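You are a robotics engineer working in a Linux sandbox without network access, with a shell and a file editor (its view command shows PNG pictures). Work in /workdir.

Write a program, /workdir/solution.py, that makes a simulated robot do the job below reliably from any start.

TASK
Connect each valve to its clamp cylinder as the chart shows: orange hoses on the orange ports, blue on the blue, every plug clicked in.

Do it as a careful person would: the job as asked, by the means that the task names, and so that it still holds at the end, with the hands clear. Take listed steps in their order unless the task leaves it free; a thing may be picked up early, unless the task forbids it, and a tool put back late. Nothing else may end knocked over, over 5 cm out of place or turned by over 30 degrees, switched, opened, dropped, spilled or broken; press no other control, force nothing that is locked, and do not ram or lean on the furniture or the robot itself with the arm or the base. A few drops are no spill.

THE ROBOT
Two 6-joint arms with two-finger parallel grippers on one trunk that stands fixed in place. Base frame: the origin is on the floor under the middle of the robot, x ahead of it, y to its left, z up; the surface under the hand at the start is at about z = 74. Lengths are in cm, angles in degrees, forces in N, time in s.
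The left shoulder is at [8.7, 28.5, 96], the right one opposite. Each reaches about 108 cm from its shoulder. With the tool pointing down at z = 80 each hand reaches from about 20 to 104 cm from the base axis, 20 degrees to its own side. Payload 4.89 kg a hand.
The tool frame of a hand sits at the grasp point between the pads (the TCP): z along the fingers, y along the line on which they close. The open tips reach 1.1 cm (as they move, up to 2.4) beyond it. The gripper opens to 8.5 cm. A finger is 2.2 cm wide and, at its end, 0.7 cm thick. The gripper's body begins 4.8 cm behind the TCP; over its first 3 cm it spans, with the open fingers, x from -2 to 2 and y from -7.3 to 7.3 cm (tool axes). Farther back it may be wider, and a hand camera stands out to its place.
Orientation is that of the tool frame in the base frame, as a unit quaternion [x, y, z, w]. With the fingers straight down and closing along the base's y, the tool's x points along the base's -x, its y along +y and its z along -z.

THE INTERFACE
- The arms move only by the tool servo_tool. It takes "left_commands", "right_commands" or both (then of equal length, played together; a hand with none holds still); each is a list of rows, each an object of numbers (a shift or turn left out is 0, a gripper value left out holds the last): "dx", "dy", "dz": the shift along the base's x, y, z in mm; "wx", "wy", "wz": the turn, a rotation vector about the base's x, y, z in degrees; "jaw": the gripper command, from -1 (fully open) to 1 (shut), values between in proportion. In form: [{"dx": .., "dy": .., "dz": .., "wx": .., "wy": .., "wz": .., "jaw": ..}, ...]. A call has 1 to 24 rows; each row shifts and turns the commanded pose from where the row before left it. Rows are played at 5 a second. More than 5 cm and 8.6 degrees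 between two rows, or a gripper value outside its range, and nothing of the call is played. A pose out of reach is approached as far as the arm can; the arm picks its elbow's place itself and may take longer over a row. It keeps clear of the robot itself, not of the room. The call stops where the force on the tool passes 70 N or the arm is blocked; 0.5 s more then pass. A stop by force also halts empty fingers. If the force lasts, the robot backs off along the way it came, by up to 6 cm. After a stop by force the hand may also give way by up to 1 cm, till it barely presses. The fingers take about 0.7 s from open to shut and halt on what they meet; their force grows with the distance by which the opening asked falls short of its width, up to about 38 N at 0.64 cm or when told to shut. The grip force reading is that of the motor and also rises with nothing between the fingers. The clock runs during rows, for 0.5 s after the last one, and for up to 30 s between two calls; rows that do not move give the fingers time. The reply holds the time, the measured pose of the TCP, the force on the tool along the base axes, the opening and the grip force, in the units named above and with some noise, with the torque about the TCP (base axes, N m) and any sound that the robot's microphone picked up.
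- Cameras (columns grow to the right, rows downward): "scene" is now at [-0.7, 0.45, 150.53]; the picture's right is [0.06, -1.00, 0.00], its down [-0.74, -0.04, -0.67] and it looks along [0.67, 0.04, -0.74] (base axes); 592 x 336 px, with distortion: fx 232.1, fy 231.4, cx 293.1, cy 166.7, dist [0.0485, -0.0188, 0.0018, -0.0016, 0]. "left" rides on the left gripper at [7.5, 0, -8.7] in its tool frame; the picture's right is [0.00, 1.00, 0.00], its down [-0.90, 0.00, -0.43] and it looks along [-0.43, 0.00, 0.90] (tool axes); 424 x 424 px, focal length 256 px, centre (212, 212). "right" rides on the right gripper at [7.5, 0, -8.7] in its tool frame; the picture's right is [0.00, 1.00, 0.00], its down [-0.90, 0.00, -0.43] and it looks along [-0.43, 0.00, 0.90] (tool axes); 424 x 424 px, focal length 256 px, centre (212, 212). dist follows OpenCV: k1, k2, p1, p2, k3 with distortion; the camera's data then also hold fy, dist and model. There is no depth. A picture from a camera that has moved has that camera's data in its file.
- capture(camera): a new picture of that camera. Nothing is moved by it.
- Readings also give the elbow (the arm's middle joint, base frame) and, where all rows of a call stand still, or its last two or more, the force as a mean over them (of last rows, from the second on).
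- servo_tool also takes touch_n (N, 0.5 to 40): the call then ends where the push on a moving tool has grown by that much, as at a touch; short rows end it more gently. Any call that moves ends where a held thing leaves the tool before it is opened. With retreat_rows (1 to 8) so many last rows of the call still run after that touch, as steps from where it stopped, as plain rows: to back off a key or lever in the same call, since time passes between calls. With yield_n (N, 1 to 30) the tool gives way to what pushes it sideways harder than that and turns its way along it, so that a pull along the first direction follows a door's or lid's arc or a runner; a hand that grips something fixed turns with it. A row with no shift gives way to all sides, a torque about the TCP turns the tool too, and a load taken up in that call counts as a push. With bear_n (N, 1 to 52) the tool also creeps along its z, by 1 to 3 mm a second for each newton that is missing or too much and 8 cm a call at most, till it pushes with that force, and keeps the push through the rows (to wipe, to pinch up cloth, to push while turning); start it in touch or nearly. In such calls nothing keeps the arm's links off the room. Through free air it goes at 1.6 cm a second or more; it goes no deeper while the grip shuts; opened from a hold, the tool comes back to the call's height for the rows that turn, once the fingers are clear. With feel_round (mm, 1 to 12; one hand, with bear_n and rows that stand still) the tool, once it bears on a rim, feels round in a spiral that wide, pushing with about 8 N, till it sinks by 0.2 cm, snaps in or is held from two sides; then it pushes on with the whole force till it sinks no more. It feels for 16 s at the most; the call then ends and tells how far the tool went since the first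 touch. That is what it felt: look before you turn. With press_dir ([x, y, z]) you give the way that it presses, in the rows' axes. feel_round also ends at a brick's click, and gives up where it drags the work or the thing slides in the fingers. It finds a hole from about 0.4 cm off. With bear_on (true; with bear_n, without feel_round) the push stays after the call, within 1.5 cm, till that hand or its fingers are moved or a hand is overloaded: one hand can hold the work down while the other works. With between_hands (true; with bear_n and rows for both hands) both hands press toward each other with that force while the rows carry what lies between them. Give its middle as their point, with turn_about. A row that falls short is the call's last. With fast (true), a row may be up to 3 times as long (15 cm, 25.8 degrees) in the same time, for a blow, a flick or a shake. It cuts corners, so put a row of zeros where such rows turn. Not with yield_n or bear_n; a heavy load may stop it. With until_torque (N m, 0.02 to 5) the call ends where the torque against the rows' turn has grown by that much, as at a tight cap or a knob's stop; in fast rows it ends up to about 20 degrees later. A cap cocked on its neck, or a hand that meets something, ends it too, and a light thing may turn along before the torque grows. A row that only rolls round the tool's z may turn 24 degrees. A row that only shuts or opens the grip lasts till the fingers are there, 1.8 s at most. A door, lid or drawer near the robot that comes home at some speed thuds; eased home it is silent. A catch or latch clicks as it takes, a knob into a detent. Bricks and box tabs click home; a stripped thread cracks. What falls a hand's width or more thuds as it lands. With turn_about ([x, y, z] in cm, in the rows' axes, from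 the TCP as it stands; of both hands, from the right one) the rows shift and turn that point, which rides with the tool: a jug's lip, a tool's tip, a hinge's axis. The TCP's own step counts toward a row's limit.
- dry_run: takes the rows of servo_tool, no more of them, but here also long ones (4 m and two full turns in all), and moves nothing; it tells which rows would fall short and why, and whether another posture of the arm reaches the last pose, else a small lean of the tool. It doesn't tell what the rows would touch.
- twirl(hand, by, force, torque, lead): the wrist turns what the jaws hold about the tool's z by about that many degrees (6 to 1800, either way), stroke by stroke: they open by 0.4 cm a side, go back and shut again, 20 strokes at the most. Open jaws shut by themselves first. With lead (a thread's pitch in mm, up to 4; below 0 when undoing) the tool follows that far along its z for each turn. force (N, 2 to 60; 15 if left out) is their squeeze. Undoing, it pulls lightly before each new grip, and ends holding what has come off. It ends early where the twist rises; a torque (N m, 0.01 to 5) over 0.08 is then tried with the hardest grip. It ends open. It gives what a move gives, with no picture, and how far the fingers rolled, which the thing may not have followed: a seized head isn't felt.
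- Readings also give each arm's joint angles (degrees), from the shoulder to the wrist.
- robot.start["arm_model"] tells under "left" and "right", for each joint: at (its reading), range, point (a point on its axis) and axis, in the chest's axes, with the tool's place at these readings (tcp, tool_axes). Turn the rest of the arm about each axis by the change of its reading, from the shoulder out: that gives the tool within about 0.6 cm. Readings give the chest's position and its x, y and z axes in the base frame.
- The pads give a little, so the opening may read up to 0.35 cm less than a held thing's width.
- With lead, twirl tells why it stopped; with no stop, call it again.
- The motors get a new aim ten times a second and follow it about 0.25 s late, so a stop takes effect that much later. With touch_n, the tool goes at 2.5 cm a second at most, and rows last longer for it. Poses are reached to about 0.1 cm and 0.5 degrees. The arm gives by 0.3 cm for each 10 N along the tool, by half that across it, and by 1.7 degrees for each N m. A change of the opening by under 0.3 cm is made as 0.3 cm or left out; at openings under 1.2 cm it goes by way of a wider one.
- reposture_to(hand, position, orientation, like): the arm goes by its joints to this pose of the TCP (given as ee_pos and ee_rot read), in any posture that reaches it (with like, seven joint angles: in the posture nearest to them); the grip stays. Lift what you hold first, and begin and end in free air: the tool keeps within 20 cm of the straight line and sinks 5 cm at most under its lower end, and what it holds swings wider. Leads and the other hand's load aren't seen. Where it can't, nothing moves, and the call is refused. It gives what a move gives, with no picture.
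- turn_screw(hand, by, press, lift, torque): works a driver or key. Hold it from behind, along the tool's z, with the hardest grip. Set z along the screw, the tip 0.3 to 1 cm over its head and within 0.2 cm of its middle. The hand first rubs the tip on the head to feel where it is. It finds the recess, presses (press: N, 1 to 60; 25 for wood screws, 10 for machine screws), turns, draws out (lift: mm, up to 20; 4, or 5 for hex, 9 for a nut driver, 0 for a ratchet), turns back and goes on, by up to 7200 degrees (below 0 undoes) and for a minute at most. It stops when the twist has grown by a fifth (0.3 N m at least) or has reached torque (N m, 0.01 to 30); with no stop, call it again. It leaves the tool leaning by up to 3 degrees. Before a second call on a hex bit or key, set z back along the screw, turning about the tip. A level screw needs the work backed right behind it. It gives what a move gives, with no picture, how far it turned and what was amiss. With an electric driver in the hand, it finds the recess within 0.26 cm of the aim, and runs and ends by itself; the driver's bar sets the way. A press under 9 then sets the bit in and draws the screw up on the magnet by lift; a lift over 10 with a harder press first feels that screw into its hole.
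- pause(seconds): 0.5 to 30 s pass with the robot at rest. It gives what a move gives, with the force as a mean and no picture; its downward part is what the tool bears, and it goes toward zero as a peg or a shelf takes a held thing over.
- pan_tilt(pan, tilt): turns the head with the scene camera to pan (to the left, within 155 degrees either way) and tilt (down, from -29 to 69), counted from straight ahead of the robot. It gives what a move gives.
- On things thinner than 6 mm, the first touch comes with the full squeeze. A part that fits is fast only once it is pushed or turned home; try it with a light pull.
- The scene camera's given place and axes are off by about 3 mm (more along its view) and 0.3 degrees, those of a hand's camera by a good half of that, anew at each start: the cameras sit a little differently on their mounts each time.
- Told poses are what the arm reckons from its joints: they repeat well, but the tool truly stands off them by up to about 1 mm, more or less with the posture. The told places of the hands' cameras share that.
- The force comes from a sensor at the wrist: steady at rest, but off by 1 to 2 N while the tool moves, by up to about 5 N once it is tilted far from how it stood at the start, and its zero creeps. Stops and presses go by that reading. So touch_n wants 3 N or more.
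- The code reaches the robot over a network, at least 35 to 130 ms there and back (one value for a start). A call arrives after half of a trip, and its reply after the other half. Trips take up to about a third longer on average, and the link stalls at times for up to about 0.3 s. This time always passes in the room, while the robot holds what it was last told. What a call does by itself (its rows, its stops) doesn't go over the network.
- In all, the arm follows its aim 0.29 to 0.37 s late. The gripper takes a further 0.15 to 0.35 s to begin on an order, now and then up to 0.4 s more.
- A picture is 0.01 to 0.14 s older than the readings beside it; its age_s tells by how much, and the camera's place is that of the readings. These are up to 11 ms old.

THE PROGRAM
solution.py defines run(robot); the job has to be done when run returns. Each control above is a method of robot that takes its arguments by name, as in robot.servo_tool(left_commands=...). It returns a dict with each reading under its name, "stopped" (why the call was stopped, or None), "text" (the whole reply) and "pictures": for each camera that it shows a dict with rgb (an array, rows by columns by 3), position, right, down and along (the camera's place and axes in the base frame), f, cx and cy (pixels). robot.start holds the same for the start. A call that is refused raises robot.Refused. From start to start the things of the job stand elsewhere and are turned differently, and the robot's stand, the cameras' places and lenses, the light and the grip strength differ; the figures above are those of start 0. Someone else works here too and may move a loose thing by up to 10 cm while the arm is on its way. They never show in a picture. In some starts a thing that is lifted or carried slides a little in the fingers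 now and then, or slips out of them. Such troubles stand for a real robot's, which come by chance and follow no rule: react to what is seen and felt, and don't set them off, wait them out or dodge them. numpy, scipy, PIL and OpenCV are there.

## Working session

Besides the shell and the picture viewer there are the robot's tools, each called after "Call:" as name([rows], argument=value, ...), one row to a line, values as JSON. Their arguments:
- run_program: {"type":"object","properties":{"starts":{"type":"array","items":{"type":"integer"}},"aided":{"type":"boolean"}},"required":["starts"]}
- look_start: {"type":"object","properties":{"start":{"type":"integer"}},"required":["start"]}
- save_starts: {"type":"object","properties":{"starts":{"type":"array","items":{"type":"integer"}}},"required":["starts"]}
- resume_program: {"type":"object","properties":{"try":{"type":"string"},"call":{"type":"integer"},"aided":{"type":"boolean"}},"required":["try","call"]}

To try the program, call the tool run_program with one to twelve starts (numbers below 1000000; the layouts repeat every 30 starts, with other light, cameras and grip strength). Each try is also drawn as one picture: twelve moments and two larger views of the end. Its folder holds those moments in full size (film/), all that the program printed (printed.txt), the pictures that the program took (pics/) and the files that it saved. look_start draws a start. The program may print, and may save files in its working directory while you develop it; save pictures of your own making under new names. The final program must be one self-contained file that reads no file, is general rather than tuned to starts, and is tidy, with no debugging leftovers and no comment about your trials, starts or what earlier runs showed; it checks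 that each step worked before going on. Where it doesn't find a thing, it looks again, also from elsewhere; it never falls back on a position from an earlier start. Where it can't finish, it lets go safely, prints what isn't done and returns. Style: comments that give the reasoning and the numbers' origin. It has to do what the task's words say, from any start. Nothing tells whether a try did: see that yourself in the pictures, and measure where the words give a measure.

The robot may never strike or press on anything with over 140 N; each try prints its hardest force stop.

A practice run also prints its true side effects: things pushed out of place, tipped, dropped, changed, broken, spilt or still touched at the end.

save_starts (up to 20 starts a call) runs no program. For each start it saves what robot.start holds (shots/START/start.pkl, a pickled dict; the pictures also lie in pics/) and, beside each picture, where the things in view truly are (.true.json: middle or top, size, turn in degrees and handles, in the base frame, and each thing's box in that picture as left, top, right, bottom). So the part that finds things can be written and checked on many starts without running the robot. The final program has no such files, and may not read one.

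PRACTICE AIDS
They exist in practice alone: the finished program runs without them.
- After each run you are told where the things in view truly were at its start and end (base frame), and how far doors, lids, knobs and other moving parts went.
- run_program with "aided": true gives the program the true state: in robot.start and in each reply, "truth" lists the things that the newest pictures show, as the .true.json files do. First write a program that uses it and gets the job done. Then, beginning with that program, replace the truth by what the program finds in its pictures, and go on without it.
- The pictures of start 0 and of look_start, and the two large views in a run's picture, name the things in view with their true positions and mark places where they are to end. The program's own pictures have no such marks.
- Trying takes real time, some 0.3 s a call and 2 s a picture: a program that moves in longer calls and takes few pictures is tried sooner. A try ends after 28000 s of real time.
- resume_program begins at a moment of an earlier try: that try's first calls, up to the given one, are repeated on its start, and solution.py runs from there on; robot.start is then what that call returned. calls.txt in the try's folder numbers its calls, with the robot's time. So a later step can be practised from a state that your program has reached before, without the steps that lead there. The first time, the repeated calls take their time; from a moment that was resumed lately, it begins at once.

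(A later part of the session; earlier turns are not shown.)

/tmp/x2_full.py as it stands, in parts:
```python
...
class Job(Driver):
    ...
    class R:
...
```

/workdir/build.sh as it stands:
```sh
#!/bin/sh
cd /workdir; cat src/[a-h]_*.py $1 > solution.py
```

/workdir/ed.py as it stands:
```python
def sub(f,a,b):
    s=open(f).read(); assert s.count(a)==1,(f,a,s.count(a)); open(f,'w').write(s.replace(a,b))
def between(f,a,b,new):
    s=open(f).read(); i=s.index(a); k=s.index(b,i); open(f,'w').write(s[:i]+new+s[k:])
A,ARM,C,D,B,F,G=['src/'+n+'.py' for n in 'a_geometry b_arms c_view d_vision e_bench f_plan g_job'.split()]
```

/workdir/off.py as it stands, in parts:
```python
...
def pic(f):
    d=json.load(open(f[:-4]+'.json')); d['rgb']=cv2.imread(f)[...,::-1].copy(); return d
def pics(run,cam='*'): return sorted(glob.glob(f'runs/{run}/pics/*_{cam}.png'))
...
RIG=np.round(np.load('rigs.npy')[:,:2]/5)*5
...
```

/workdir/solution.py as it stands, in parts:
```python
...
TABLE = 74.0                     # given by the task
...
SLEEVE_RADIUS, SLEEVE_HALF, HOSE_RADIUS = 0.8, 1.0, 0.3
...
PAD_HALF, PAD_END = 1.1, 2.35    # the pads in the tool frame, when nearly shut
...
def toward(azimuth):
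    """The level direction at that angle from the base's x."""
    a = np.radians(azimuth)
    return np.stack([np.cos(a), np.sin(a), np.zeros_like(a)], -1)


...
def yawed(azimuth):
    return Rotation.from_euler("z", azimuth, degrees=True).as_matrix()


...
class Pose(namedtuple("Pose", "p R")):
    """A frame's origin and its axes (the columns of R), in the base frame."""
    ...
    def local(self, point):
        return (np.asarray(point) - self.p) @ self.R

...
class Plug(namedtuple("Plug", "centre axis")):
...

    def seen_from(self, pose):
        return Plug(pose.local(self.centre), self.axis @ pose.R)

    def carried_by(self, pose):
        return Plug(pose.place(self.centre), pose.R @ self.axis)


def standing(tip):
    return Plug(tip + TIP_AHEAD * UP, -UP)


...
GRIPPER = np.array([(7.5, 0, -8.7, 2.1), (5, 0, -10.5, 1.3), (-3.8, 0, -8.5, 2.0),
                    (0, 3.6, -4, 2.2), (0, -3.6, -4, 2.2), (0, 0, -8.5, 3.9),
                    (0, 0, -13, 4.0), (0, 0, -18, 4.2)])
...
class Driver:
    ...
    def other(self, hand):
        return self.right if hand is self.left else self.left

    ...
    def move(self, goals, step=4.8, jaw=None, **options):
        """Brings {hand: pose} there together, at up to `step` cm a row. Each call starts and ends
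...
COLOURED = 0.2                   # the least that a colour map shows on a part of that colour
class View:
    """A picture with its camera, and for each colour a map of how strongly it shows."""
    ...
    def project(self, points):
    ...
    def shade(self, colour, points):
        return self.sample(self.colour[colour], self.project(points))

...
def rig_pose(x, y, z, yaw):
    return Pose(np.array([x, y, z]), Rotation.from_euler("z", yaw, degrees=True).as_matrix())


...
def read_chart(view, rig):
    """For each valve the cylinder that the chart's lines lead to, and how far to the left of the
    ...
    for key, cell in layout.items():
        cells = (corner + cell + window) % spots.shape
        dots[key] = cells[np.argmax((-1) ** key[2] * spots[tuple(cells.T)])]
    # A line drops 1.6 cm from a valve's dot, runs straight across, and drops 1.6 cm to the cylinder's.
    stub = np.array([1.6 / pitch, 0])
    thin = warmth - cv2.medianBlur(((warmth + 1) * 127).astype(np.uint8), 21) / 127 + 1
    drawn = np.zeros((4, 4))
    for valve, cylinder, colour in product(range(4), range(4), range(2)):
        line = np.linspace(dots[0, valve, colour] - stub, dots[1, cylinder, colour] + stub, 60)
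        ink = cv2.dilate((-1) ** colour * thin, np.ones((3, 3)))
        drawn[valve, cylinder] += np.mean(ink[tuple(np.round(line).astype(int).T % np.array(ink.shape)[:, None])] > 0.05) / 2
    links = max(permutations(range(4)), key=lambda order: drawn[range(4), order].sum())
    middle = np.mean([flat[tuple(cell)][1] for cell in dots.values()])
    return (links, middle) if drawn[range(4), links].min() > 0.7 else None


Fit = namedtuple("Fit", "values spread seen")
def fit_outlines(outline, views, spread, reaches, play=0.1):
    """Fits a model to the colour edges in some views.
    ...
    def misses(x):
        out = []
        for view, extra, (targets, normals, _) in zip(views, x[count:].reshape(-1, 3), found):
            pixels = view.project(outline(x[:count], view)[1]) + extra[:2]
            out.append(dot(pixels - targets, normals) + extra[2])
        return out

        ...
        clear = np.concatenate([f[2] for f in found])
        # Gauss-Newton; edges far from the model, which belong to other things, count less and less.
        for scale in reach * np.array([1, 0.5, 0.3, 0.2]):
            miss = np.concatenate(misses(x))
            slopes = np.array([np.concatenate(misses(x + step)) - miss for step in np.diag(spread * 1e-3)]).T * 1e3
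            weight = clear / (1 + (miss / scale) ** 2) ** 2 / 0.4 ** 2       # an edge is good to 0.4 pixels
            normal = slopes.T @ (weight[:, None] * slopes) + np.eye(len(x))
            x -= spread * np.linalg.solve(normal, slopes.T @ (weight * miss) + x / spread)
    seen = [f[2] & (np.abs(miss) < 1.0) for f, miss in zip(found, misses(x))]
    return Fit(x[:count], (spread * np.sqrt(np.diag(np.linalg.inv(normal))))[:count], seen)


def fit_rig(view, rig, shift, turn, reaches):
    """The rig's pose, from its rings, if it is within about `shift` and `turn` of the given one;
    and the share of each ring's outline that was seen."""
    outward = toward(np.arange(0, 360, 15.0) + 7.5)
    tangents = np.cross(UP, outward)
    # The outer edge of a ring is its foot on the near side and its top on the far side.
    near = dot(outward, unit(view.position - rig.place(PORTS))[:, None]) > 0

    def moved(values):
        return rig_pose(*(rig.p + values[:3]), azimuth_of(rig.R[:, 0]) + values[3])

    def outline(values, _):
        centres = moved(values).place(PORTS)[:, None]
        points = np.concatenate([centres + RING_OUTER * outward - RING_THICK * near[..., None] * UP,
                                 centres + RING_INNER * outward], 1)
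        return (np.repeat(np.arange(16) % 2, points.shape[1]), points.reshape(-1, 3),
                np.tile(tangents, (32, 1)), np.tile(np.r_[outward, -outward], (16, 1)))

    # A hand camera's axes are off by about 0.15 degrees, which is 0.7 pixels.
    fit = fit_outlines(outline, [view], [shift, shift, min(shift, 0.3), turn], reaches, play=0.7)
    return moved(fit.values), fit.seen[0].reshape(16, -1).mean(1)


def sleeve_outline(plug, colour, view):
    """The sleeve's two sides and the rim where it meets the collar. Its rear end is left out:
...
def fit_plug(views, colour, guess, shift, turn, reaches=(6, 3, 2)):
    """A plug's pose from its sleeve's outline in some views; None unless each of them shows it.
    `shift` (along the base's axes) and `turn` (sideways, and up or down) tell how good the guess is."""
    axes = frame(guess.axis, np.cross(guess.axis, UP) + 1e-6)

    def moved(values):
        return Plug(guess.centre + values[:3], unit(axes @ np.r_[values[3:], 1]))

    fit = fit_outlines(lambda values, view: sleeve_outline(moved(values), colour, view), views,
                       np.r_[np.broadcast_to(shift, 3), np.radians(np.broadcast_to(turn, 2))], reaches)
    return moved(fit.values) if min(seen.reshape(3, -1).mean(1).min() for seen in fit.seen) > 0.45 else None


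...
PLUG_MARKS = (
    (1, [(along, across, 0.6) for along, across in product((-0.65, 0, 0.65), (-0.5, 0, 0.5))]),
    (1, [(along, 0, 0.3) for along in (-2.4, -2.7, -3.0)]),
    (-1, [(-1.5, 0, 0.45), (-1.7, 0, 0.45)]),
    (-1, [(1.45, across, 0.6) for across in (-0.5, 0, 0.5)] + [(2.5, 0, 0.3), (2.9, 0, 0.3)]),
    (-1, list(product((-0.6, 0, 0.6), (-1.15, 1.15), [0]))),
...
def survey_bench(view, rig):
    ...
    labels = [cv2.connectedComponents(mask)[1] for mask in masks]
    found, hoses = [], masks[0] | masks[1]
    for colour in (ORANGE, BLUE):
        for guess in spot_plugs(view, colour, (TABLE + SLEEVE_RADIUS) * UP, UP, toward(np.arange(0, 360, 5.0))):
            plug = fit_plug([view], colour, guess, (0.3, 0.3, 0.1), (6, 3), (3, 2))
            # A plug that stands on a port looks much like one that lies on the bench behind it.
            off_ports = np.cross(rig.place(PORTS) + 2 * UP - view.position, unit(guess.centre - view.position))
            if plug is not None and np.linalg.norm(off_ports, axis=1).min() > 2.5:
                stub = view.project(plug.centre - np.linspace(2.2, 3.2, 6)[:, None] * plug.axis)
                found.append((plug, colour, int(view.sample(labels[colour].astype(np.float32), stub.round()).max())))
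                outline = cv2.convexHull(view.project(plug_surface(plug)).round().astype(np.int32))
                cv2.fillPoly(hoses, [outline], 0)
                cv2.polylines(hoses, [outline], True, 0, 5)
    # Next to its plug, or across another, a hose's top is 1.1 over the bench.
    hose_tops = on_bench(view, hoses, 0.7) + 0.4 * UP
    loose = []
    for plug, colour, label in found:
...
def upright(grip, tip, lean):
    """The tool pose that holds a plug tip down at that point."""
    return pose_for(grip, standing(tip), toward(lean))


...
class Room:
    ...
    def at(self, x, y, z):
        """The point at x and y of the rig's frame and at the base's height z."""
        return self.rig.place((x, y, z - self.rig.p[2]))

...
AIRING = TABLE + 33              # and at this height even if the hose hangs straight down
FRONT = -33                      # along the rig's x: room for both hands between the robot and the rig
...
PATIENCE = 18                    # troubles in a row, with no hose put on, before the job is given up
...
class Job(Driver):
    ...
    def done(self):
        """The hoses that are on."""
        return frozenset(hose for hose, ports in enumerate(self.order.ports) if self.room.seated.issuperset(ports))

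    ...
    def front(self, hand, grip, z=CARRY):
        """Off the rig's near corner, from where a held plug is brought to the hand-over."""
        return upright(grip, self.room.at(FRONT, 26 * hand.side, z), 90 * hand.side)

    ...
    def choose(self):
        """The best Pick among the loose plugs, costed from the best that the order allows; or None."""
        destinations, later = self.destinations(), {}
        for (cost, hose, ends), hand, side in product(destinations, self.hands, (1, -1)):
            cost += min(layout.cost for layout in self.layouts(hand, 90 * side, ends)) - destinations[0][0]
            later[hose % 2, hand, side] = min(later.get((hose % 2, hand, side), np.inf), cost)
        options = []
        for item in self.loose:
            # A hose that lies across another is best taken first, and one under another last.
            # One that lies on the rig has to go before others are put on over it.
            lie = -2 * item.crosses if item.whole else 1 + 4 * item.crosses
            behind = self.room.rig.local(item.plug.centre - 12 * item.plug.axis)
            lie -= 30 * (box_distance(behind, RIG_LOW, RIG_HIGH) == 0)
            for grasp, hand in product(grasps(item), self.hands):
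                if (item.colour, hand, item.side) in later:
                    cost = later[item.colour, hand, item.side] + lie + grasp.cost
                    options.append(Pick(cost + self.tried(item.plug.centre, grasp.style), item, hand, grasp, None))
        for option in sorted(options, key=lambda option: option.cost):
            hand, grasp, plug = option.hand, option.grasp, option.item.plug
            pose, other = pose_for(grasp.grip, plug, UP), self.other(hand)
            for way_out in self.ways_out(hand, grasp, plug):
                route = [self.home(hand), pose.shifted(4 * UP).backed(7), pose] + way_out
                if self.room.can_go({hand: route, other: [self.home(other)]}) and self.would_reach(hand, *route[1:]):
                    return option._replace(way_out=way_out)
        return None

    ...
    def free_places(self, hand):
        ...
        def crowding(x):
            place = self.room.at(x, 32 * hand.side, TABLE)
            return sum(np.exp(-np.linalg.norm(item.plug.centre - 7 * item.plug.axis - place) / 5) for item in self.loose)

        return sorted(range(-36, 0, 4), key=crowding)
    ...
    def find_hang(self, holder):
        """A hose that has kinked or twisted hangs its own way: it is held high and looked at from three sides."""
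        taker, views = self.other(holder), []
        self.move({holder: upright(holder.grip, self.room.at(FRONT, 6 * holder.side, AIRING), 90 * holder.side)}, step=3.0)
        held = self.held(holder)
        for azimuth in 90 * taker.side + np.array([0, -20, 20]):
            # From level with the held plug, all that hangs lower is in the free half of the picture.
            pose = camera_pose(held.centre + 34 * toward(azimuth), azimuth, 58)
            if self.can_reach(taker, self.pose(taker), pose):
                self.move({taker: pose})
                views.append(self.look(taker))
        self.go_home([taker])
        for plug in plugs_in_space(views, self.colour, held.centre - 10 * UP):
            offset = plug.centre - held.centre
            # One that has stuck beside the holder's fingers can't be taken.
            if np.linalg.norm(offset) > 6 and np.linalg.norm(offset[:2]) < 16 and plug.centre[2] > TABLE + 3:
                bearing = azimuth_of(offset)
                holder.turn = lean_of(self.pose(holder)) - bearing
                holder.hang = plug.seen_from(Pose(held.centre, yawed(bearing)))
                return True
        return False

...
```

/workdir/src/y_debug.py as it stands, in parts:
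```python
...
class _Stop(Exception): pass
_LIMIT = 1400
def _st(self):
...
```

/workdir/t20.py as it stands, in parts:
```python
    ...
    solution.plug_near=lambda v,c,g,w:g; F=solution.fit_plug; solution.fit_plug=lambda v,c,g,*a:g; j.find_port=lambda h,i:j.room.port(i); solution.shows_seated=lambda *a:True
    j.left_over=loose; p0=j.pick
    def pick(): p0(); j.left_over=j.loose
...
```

```bash
cd /workdir && ./lf 034_start7 300 1900 200 | grep -v -E "t19|t30|t5|hover|plug_in|bear_n|grip|let_go| search| pick"
```

```text
 354.8 -> (Pick(0.1,Loose(Plug[93.45 29.5 74.79][-0.04 -1. 0. ],0,side1,w1,x0),left,Grasp(0.0,slant36,[-0.57 0. 1.89],3.2)),[2])
 394.5 hand_over 
 394.5 -> ((90,360,270,0.14),[1],Plug[60.61 -0.01 86. ][-0.16 0. -0.99])
 413.6 connect 
 446.0 SEAT left slant36 [ 0. -0.04 -1.39]
 446.0 FAULT first slips
 448.1 TROUBLE in connect : the plug slipped out of the left hand
 448.1 recover 
 463.8 unplug 
 479.3 right t12} | None | F [ 0.4 0.4 -0.5] tcp [ 80. -12.83 81.95]
 480.7 recover 
 483.0 right {} | None | pop F [ 0.1 -0.3 -2.4] tip [ -9.11 -12. 0.99]
 494.8 hand_over 
 518.9 find_hang True Plug[ 7.47 0. -8.86][-0.19 0.02 -0.98] turn -202 true plugs rel 
 518.9 -> ((292.55,135,90,1.10),[1],Plug[54.22 2.63 86. ][ 0.13 -0.15 -0.98])
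 539.0 connect 
 581.7 SEAT left slant40 [-0.15 -0.06 -1.33]
 592.4 SEAT right slant40 [ 0.07 0.02 -1.51]
 608.7 inspect
 627.8 INSPECT unseen set()
 627.8 -> (Pick(0.1,Loose(Plug[ 96.82 -24.35 74.79][ 0.44 0.9 -0. ],1,side1,w1,x0),right,Grasp(0.0,slant36,[-0.57 0. 1.89],3.1)),[2])
 650.8 hand_over 
 650.8 -> ((270,180,90,0.13),[1],Plug[53.11 -0.01 86. ][ 0.16 -0. -0.99])
 669.7 connect 
 686.8 SEAT right slant36 [-0.04 0.04 -1.37]
 686.8 FAULT first slips
 688.4 TROUBLE in connect : the plug slipped out of the right hand
 688.4 recover 
 703.9 unplug 
 720.5 right t12} | None | F [-0.2 -0.1 -0.5] tcp [89.97 -6.59 81.92]
 721.7 recover 
 724.0 right {} | None | pop F [ 0. -0.7 -1.9] tip [ 0.06 -5.39 0.97]
 732.1 BLOCKED {'right': [0.2, 0.0, 4.2]} time_s: 732.1 left_ee_pos: [72.75, 44.01, 101.95] left_ee_rot: [0.691, -0.689, 0.155, 0.153] left_wrist_force: [1.3, -0.9, -0.4] left_torque: [0.08, 0.16, -0.
 736.4 hand_over 
 760.2 find_hang True Plug[ 7.83 -0. -13.82][-0.18 0.05 -0.98] turn -257 true plugs rel 
 760.2 -> ((237.55,135,90,0.15),[1],Plug[54.09 2.76 86. ][ 0.09 -0.17 -0.98])
 779.8 connect 
 805.4 SEAT left slant40 [-0.31 -0.05 -1.41]
 816.2 SEAT right slant40 [-0.06 0.02 -1.55]
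 832.3 inspect
 844.1 INSPECT unseen set()
 844.1 -> (Pick(0.5,Loose(Plug[ 61.56 -23.81 74.79][ 0.19 0.98 -0.01],0,side1,w1,x0),right,Grasp(0.0,slant36,[-0.57 0. 1.89],3.2)),[2])
 866.2 hand_over 
 866.2 -> ((225,135,135,0.54),[1],Plug[54.21 2.64 86. ][ 0.11 -0.11 -0.99])
 883.5 connect 
 899.9 SEAT right slant36 [-0.11 0.01 -1.37]
 899.9 FAULT first slips
 901.6 TROUBLE in connect : the plug slipped out of the right hand
 901.6 recover 
 916.3 unplug 
 932.4 right t12} | None | F [-0.2 -0.7 -0.5] tcp [ 89.65 -10.38 81.94]
 933.9 recover 
 936.1 right {} | None | pop F [-0.5 0.4 -2.2] tip [-0.02 -9.33 0.89]
 948.8 hand_over 
 972.6 find_hang True Plug[ 7.94 -0. -16.48][-0.19 0.07 -0.98] turn -240 true plugs rel 
 972.6 -> ((210.00,90,135,0.30),[1],Plug[56.86 3.96 86. ][-0.07 -0.19 -0.98])
 992.0 connect 
1012.3 SEAT right slant40 [-0.02 -0. -1.46]
1019.7 SEAT left slant40 [-0.07 0.01 -1.32]
1035.2 Traceback (most recent call last):
```

```bash
cd /workdir && ./build.sh && awk 'length>120{print FILENAME":"FNR": "length": "$0}' src/[a-h]_*.py; python -m pyflakes solution.py 2>&1 | head; python - <<'E'
import re,ast
s=open('solution.py').read(); t=ast.parse(s)
names=set()
for n in ast.walk(t):
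    if isinstance(n,(ast.FunctionDef,ast.ClassDef)): names.add(n.name)
    if isinstance(n,ast.Name) and isinstance(n.ctx,ast.Store): names.add(n.id)
    if isinstance(n,ast.Attribute) and isinstance(n.ctx,ast.Store): names.add(n.attr)
    if isinstance(n,ast.alias): names.add(n.name)
print([n for n in names if len(re.findall(r'\b'+re.escape(n)+r'\b',s))<2])
print(len(s.splitlines()),len(s))
E
grep -n "spread\b" src/d_vision.py | head -20; grep -n "\.seen\|\.values" src/*.py | head
```

```text
src/b_arms.py:65: 122:         return heading, slack, np.concatenate([p[:, None] + GRIPPER[:, :3] @ R.transpose(0, 2, 1), np.stack(links, 1)], 1)
src/c_view.py:70: 122:     return (shifts[best] + np.clip(0.5 * (after - before) / (2 * top - before - after), -1, 1)) / 2 * 12.5 / view.focal[0]
src/d_vision.py:33: 125:         drawn[valve, cylinder] += np.mean(ink[tuple(np.round(line).astype(int).T % np.array(ink.shape)[:, None])] > 0.05) / 2
src/d_vision.py:161: 124:         score = np.prod([np.mean(expit(sign * (view.shade(colour, centre + np.array(spots) @ frames) - COLOURED) / 0.04), 1)
src/e_bench.py:84: 123:         pad, back = ((np.abs(y[(np.abs(x) < PAD_HALF + 0.2) & (z < end + 0.2)]).min(initial=5) - SLEEVE_RADIUS - thick) / 2
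src/g_job.py:200: 123:         return [[lifted, upright(grasp.grip, flank, lean), self.front(hand, grasp.grip)] for lean in (180, 90 * hand.side)]
src/g_job.py:312: 121:             return sum(np.exp(-np.linalg.norm(item.plug.centre - 7 * item.plug.axis - place) / 5) for item in self.loose)
src/g_job.py:370: 122:                 free, side = hang.carried_by(Pose(standing(tip).centre, yawed(layout.bearing))), toward(layout.taker_lean)
src/g_job.py:389: 123:         self.move({holder: upright(holder.grip, self.room.at(FRONT, 6 * holder.side, AIRING), 90 * holder.side)}, step=3.0)
src/g_job.py:539: 123:         tied = self.at_ports and any(hand.grip is None and end.port in self.room.seated for hand, end in self.ends.items())
src/g_job.py:598: 122:         while not (len(self.done()) == 8 and self.inspected and orderly) and troubles < PATIENCE and steps < 4 * PATIENCE:
python3.13: No module named pyflakes
['numpy']
1564 84400
39:Fit = namedtuple("Fit", "values spread seen")
42:def fit_outlines(outline, views, spread, reaches, play=0.1):
46:    tangents and outward directions. The values start at zero and are held there by `spread`.
48:    or inward, as shading and blur make them. Returns the values, their remaining spread, and
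51:    count = len(spread)
52:    spread = np.r_[spread, np.tile([play, play, 0.3], len(views))]
53:    x = np.zeros(len(spread))
79:            slopes = np.array([np.concatenate(misses(x + step)) - miss for step in np.diag(spread * 1e-3)]).T * 1e3
82:            x -= spread * np.linalg.solve(normal, slopes.T @ (weight * miss) + x / spread)
84:    return Fit(x[:count], (spread * np.sqrt(np.diag(np.linalg.inv(normal))))[:count], seen)
src/d_vision.py:35:    middle = np.mean([flat[tuple(cell)][1] for cell in dots.values()])
src/d_vision.py:107:    return moved(fit.values), fit.seen[0].reshape(16, -1).mean(1)
src/d_vision.py:133:    return moved(fit.values) if min(seen.reshape(3, -1).mean(1).min() for seen in fit.seen) > 0.45 else None
src/g_job.py:171:        grip = plug.seen_from(self.pose(hand))
src/g_job.py:404:                holder.hang = plug.seen_from(Pose(held.centre, yawed(bearing)))
src/g_job.py:491:            if any(end.run for end in self.ends.values()):
src/z_faults.py:15:    second = any(e.port in self.room.seated for e in self.ends.values())
```

```bash
cd /workdir && python - <<'E'
from ed import *
s=open(A).read()
open(A,'w').write('''"""Connects the valves of a clamp rig to its cylinders with eight hoses, as the chart behind it shows.

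The rig is found by the pattern of its coloured rings, and the chart is read by following its lines.
The hoses then go on one by one, in the order that keeps the grippers clearest of those already there:

1. One hand takes a plug from the bench, turns it tip down and carries it to the front of the rig.
2. The other hand takes the plug that hangs free, so that no loose end can catch on anything.
3. Each hand looks at its port from close by, feels for the hole and pushes till the plug is heard to click.

At the end the rig is looked over for all 16 plugs. A step that fails raises Trouble; the hands then
draw back, and the job goes on from what they hold and what is on the rig.
"""
'''+s)
sub(ARM,'''        return heading, slack, np.concatenate([p[:, None] + GRIPPER[:, :3] @ R.transpose(0, 2, 1), np.stack(links, 1)], 1)
''','''        gripper = p[:, None] + GRIPPER[:, :3] @ R.transpose(0, 2, 1)
        return heading, slack, np.concatenate([gripper, np.stack(links, 1)], 1)
''')
sub(C,'''    return (shifts[best] + np.clip(0.5 * (after - before) / (2 * top - before - after), -1, 1)) / 2 * 12.5 / view.focal[0]
''','''    shift = shifts[best] + np.clip(0.5 * (after - before) / (2 * top - before - after), -1, 1)
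    return shift / 2 * 12.5 / view.focal[0]
''')
sub(D,'''        line = np.linspace(dots[0, valve, colour] - stub, dots[1, cylinder, colour] + stub, 60)
        ink = cv2.dilate((-1) ** colour * thin, np.ones((3, 3)))
        drawn[valve, cylinder] += np.mean(ink[tuple(np.round(line).astype(int).T % np.array(ink.shape)[:, None])] > 0.05) / 2
''','''        line = np.linspace(dots[0, valve, colour] - stub, dots[1, cylinder, colour] + stub, 60).round().astype(int)
        ink = cv2.dilate((-1) ** colour * thin, np.ones((3, 3)))
        drawn[valve, cylinder] += np.mean(ink[tuple((line % ink.shape).T)] > 0.05) / 2
''')
sub(D,'''        score = np.prod([np.mean(expit(sign * (view.shade(colour, centre + np.array(spots) @ frames) - COLOURED) / 0.04), 1)
                         for sign, spots in PLUG_MARKS], 0)
''','''        shown = [sign * (view.shade(colour, centre + np.array(at) @ frames) - COLOURED) for sign, at in PLUG_MARKS]
        score = np.prod([expit(mark / 0.04).mean(1) for mark in shown], 0)
''')
sub(D,'''Fit = namedtuple("Fit", "values spread seen")


''','')
sub(D,'''Returns the values, their remaining spread, and
    for each view which of the points were seen where the model puts them.''','''Returns the values, and for each view which of the
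    points were seen where the model puts them.''')
sub(D,'''    seen = [f[2] & (np.abs(miss) < 1.0) for f, miss in zip(found, misses(x))]
    return Fit(x[:count], (spread * np.sqrt(np.diag(np.linalg.inv(normal))))[:count], seen)
''','''    return x[:count], [f[2] & (np.abs(miss) < 1.0) for f, miss in zip(found, misses(x))]
''')
sub(D,'''    fit = fit_outlines(outline, [view], [shift, shift, min(shift, 0.3), turn], reaches, play=0.7)
    return moved(fit.values), fit.seen[0].reshape(16, -1).mean(1)
''','''    values, seen = fit_outlines(outline, [view], [shift, shift, min(shift, 0.3), turn], reaches, play=0.7)
    return moved(values), seen[0].reshape(16, -1).mean(1)
''')
sub(D,'''    fit = fit_outlines(lambda values, view: sleeve_outline(moved(values), colour, view), views,
                       np.r_[np.broadcast_to(shift, 3), np.radians(np.broadcast_to(turn, 2))], reaches)
    return moved(fit.values) if min(seen.reshape(3, -1).mean(1).min() for seen in fit.seen) > 0.45 else None
''','''    best, seen = fit_outlines(lambda values, view: sleeve_outline(moved(values), colour, view), views,
                              np.r_[np.broadcast_to(shift, 3), np.radians(np.broadcast_to(turn, 2))], reaches)
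    return moved(best) if np.reshape(seen, (len(views), 3, -1)).mean(2).min() > 0.45 else None
''')
sub(B,'''        pad, back = ((np.abs(y[(np.abs(x) < PAD_HALF + 0.2) & (z < end + 0.2)]).min(initial=5) - SLEEVE_RADIUS - thick) / 2
''','''        level = np.abs(x) < PAD_HALF + 0.2
        pad, back = ((np.abs(y[level & (z < end + 0.2)]).min(initial=5) - SLEEVE_RADIUS - thick) / 2
''')
sub(B,"level = np.abs(x)","abreast = np.abs(x)"); sub(B,"y[level &","y[abreast &")
sub(G,'''        return [[lifted, upright(grasp.grip, flank, lean), self.front(hand, grasp.grip)] for lean in (180, 90 * hand.side)]
''','''        return [[lifted, upright(grasp.grip, flank, lean), self.front(hand, grasp.grip)]
                for lean in (180, 90 * hand.side)]
''')
sub(G,'''            place = self.room.at(x, 32 * hand.side, TABLE)
            return sum(np.exp(-np.linalg.norm(item.plug.centre - 7 * item.plug.axis - place) / 5) for item in self.loose)
''','''            place = self.room.at(x, 32 * hand.side, TABLE)
            return sum(np.exp(-np.linalg.norm(item.plug.behind(7) - place) / 5) for item in self.loose)
''')
sub(G,"item.plug.centre - 7 * item.plug.axis","item.plug.behind(7)")
sub(G,"self.room.rig.local(item.plug.centre - 12 * item.plug.axis)","self.room.rig.local(item.plug.behind(12))")
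sub(B,"view.project(plug.centre - np.linspace(2.2, 3.2, 6)[:, None] * plug.axis)","view.project(plug.behind(np.linspace(2.2, 3.2, 6)[:, None]))")
sub(A,'''    def seen_from(self, pose):''','''    def behind(self, distance):
        return self.centre - distance * self.axis

    def seen_from(self, pose):''')
sub(G,'''                free, side = hang.carried_by(Pose(standing(tip).centre, yawed(layout.bearing))), toward(layout.taker_lean)
''','''                free = hang.carried_by(Pose(standing(tip).centre, yawed(layout.bearing)))
                side = toward(layout.taker_lean)
''')
sub(G,'''        taker, views = self.other(holder), []
        self.move({holder: upright(holder.grip, self.room.at(FRONT, 6 * holder.side, AIRING), 90 * holder.side)}, step=3.0)
''','''        taker, views, tip = self.other(holder), [], self.room.at(FRONT, 6 * holder.side, AIRING)
        self.move({holder: upright(holder.grip, tip, 90 * holder.side)}, step=3.0)
''')
sub(G,'''        tied = self.at_ports and any(hand.grip is None and end.port in self.room.seated for hand, end in self.ends.items())
''','''        tied = self.at_ports and any(hand.grip is None and end.port in self.room.seated
                                     for hand, end in self.ends.items())
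''')
sub(G,'''        while not (len(self.done()) == 8 and self.inspected and orderly) and troubles < PATIENCE and steps < 4 * PATIENCE:
            try:
''','''        while troubles < PATIENCE and steps < 4 * PATIENCE:
            if orderly and self.inspected and len(self.done()) == 8:
                break
            try:
''')
E
./build.sh; awk 'length>120{print FILENAME":"FNR": "length": "$0}' src/[a-h]_*.py; ./build.sh src/y_debug.py; python t20.py 29 7 16 12 27 9 2>&1 | cut -c1-200; python - <<'E'
from off import *
from solution import *
for s in S: 
    print(read_chart(View(pic(pics(f'013_start{s}','left')[2])),rig_pose(*RIG[s],79,0))[0],end=' ')
E
```

```text
Traceback (most recent call last):
  File "/workdir/t20.py", line 34, in <module>
    j.pick=pick; t=time.time(); j.work(); print(s,RIG[s],len(loose),'done',len(j.done()),j.now['time_s'],round(time.time()-t,1))
                                ~~~~~~^^
  File "/workdir/solution.py", line 1552, in work
    self.step()
    ~~~~~~~~~^^
  File "/workdir/solution.py", line 1679, in _st
    return _st0(self)
  File "/workdir/solution.py", line 1541, in step
    self.pick()
    ~~~~~~~~~^^
  File "/workdir/t20.py", line 33, in pick
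    def pick(): p0(); j.left_over=j.loose
                ~~^^
  File "/workdir/solution.py", line 1616, in g
    r = f(self, *a, **k)
  File "/workdir/solution.py", line 1239, in pick
    if self.draw_out(views, (ORANGE, BLUE), self.room.at(FRONT, 0, TABLE)):
       ~~~~~~~~~~~~~^^^^^^^^^^^^^^^^^^^^^^^^^^^^^^^^^^^^^^^^^^^^^^^^^^^^^^
  File "/workdir/solution.py", line 1616, in g
    r = f(self, *a, **k)
  File "/workdir/solution.py", line 1215, in draw_out
    for hand, (ready, pose, *onward) in self.pinches(views, colours, near):
                                        ~~~~~~~~~~~~^^^^^^^^^^^^^^^^^^^^^^
  File "/workdir/solution.py", line 1199, in pinches
    tubes = [tube for view, colour in product(views, colours) for tube in spot_tubes(view, colour)]
                                                                          ~~~~~~~~~~^^^^^^^^^^^^^^
  File "/workdir/solution.py", line 754, in spot_tubes
    depth = cv2.distanceTransform((view.colour[colour] > COLOURED).astype(np.uint8), cv2.DIST_L2, 5)
                                   ^^^^^^^^^^^
AttributeError: 'Hand' object has no attribute 'colour'
(2, 0, 3, 1) (2, 0, 3, 1) (2, 0, 3, 1) (2, 0, 3, 1) (2, 0, 3, 1) (2, 0, 3, 1) (2, 0, 3, 1) (2, 0, 3, 1) (2, 0, 3, 1) (2, 0, 3, 1) (2, 0, 3, 1) (2, 0, 3, 1) 
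```

```bash
cd /workdir && sed -i 's/    j.left_over=loose; p0=j.pick/    j.draw_out=lambda *a:False; j.left_over=loose; p0=j.pick/' t20.py && python t20.py 29 7 16 12 27 9 2>&1 | uniq | cut -c1-200
```

```text
Trouble: no loose hose is in reach
29 [85.  5.] 15 done 7 1234.5999999999942 68.0
   r1w0x0(-24.0,70) l0w1x1(-1.4,42) l0w1x0(0.5,36) l1w1x0(0.7,36) r0w1x0(0.1,36) l1w0x1(7.4,36) r0w1x0(0.7,36)
7 [90. -0.] 16 done 8 614.3999999999997 1.4
   r1w1x1(-1.4,36) l0w1x0(0.6,36) r1w1x0(0.1,36) l0w0x0(1.2,42) r0w0x0(1.1,36) l1w1x0(0.1,36) r0w0x0(2.4,36) l1w0x0(1.9,36)
16 [90.  0.] 16 done 8 616.4000000000001 1.9
   r0w1x0(0.1,36) l1w1x1(-1.7,36) l1w1x0(0.1,36) r0w1x0(0.6,36) l0w0x0(1.1,36) r1w1x0(0.1,36) l0w0x1(6.5,36) r1w1x0(2.3,36)
12 [ 75. -10.] 16 done 8 671.8000000000004 1.9
   r0w1x0(0.1,36) r1w1x0(0.1,36) r1w1x0(0.4,36) r0w1x0(0.6,36) l0w0x0(1.1,36) l1w0x1(7.2,42) l0w1x1(1.9,36) r1w1x0(9.9,70)
27 [75. 10.] 16 done 8 606.0000000000002 2.1
   r0w1x0(0.1,36) r1w1x0(0.1,36) l1w1x0(0.1,36) l0w1x0(0.1,36) l0w0x0(1.1,36) l1w1x0(7.4,36) r0w0x1(5.7,36) r1w0x1(6.6,36)
9 [80. 10.] 16 done 8 616.0000000000003 1.5
   l1w1x0(0.3,36) l0w1x0(0.5,36) l0w1x0(0.7,36) r1w1x0(0.7,36) r0w0x0(1.1,36) l1w0x0(3.1,36) r0w1x1(6.5,42) r1w0x1(6.7,36)
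```

```bash
cd /workdir && sed -i 's/^_LIMIT = 1400/_LIMIT = 2400/' src/y_debug.py && ./build.sh src/y_debug.py && rm -rf src_035 && cp -r src src_035
```

```text
(no output)
```

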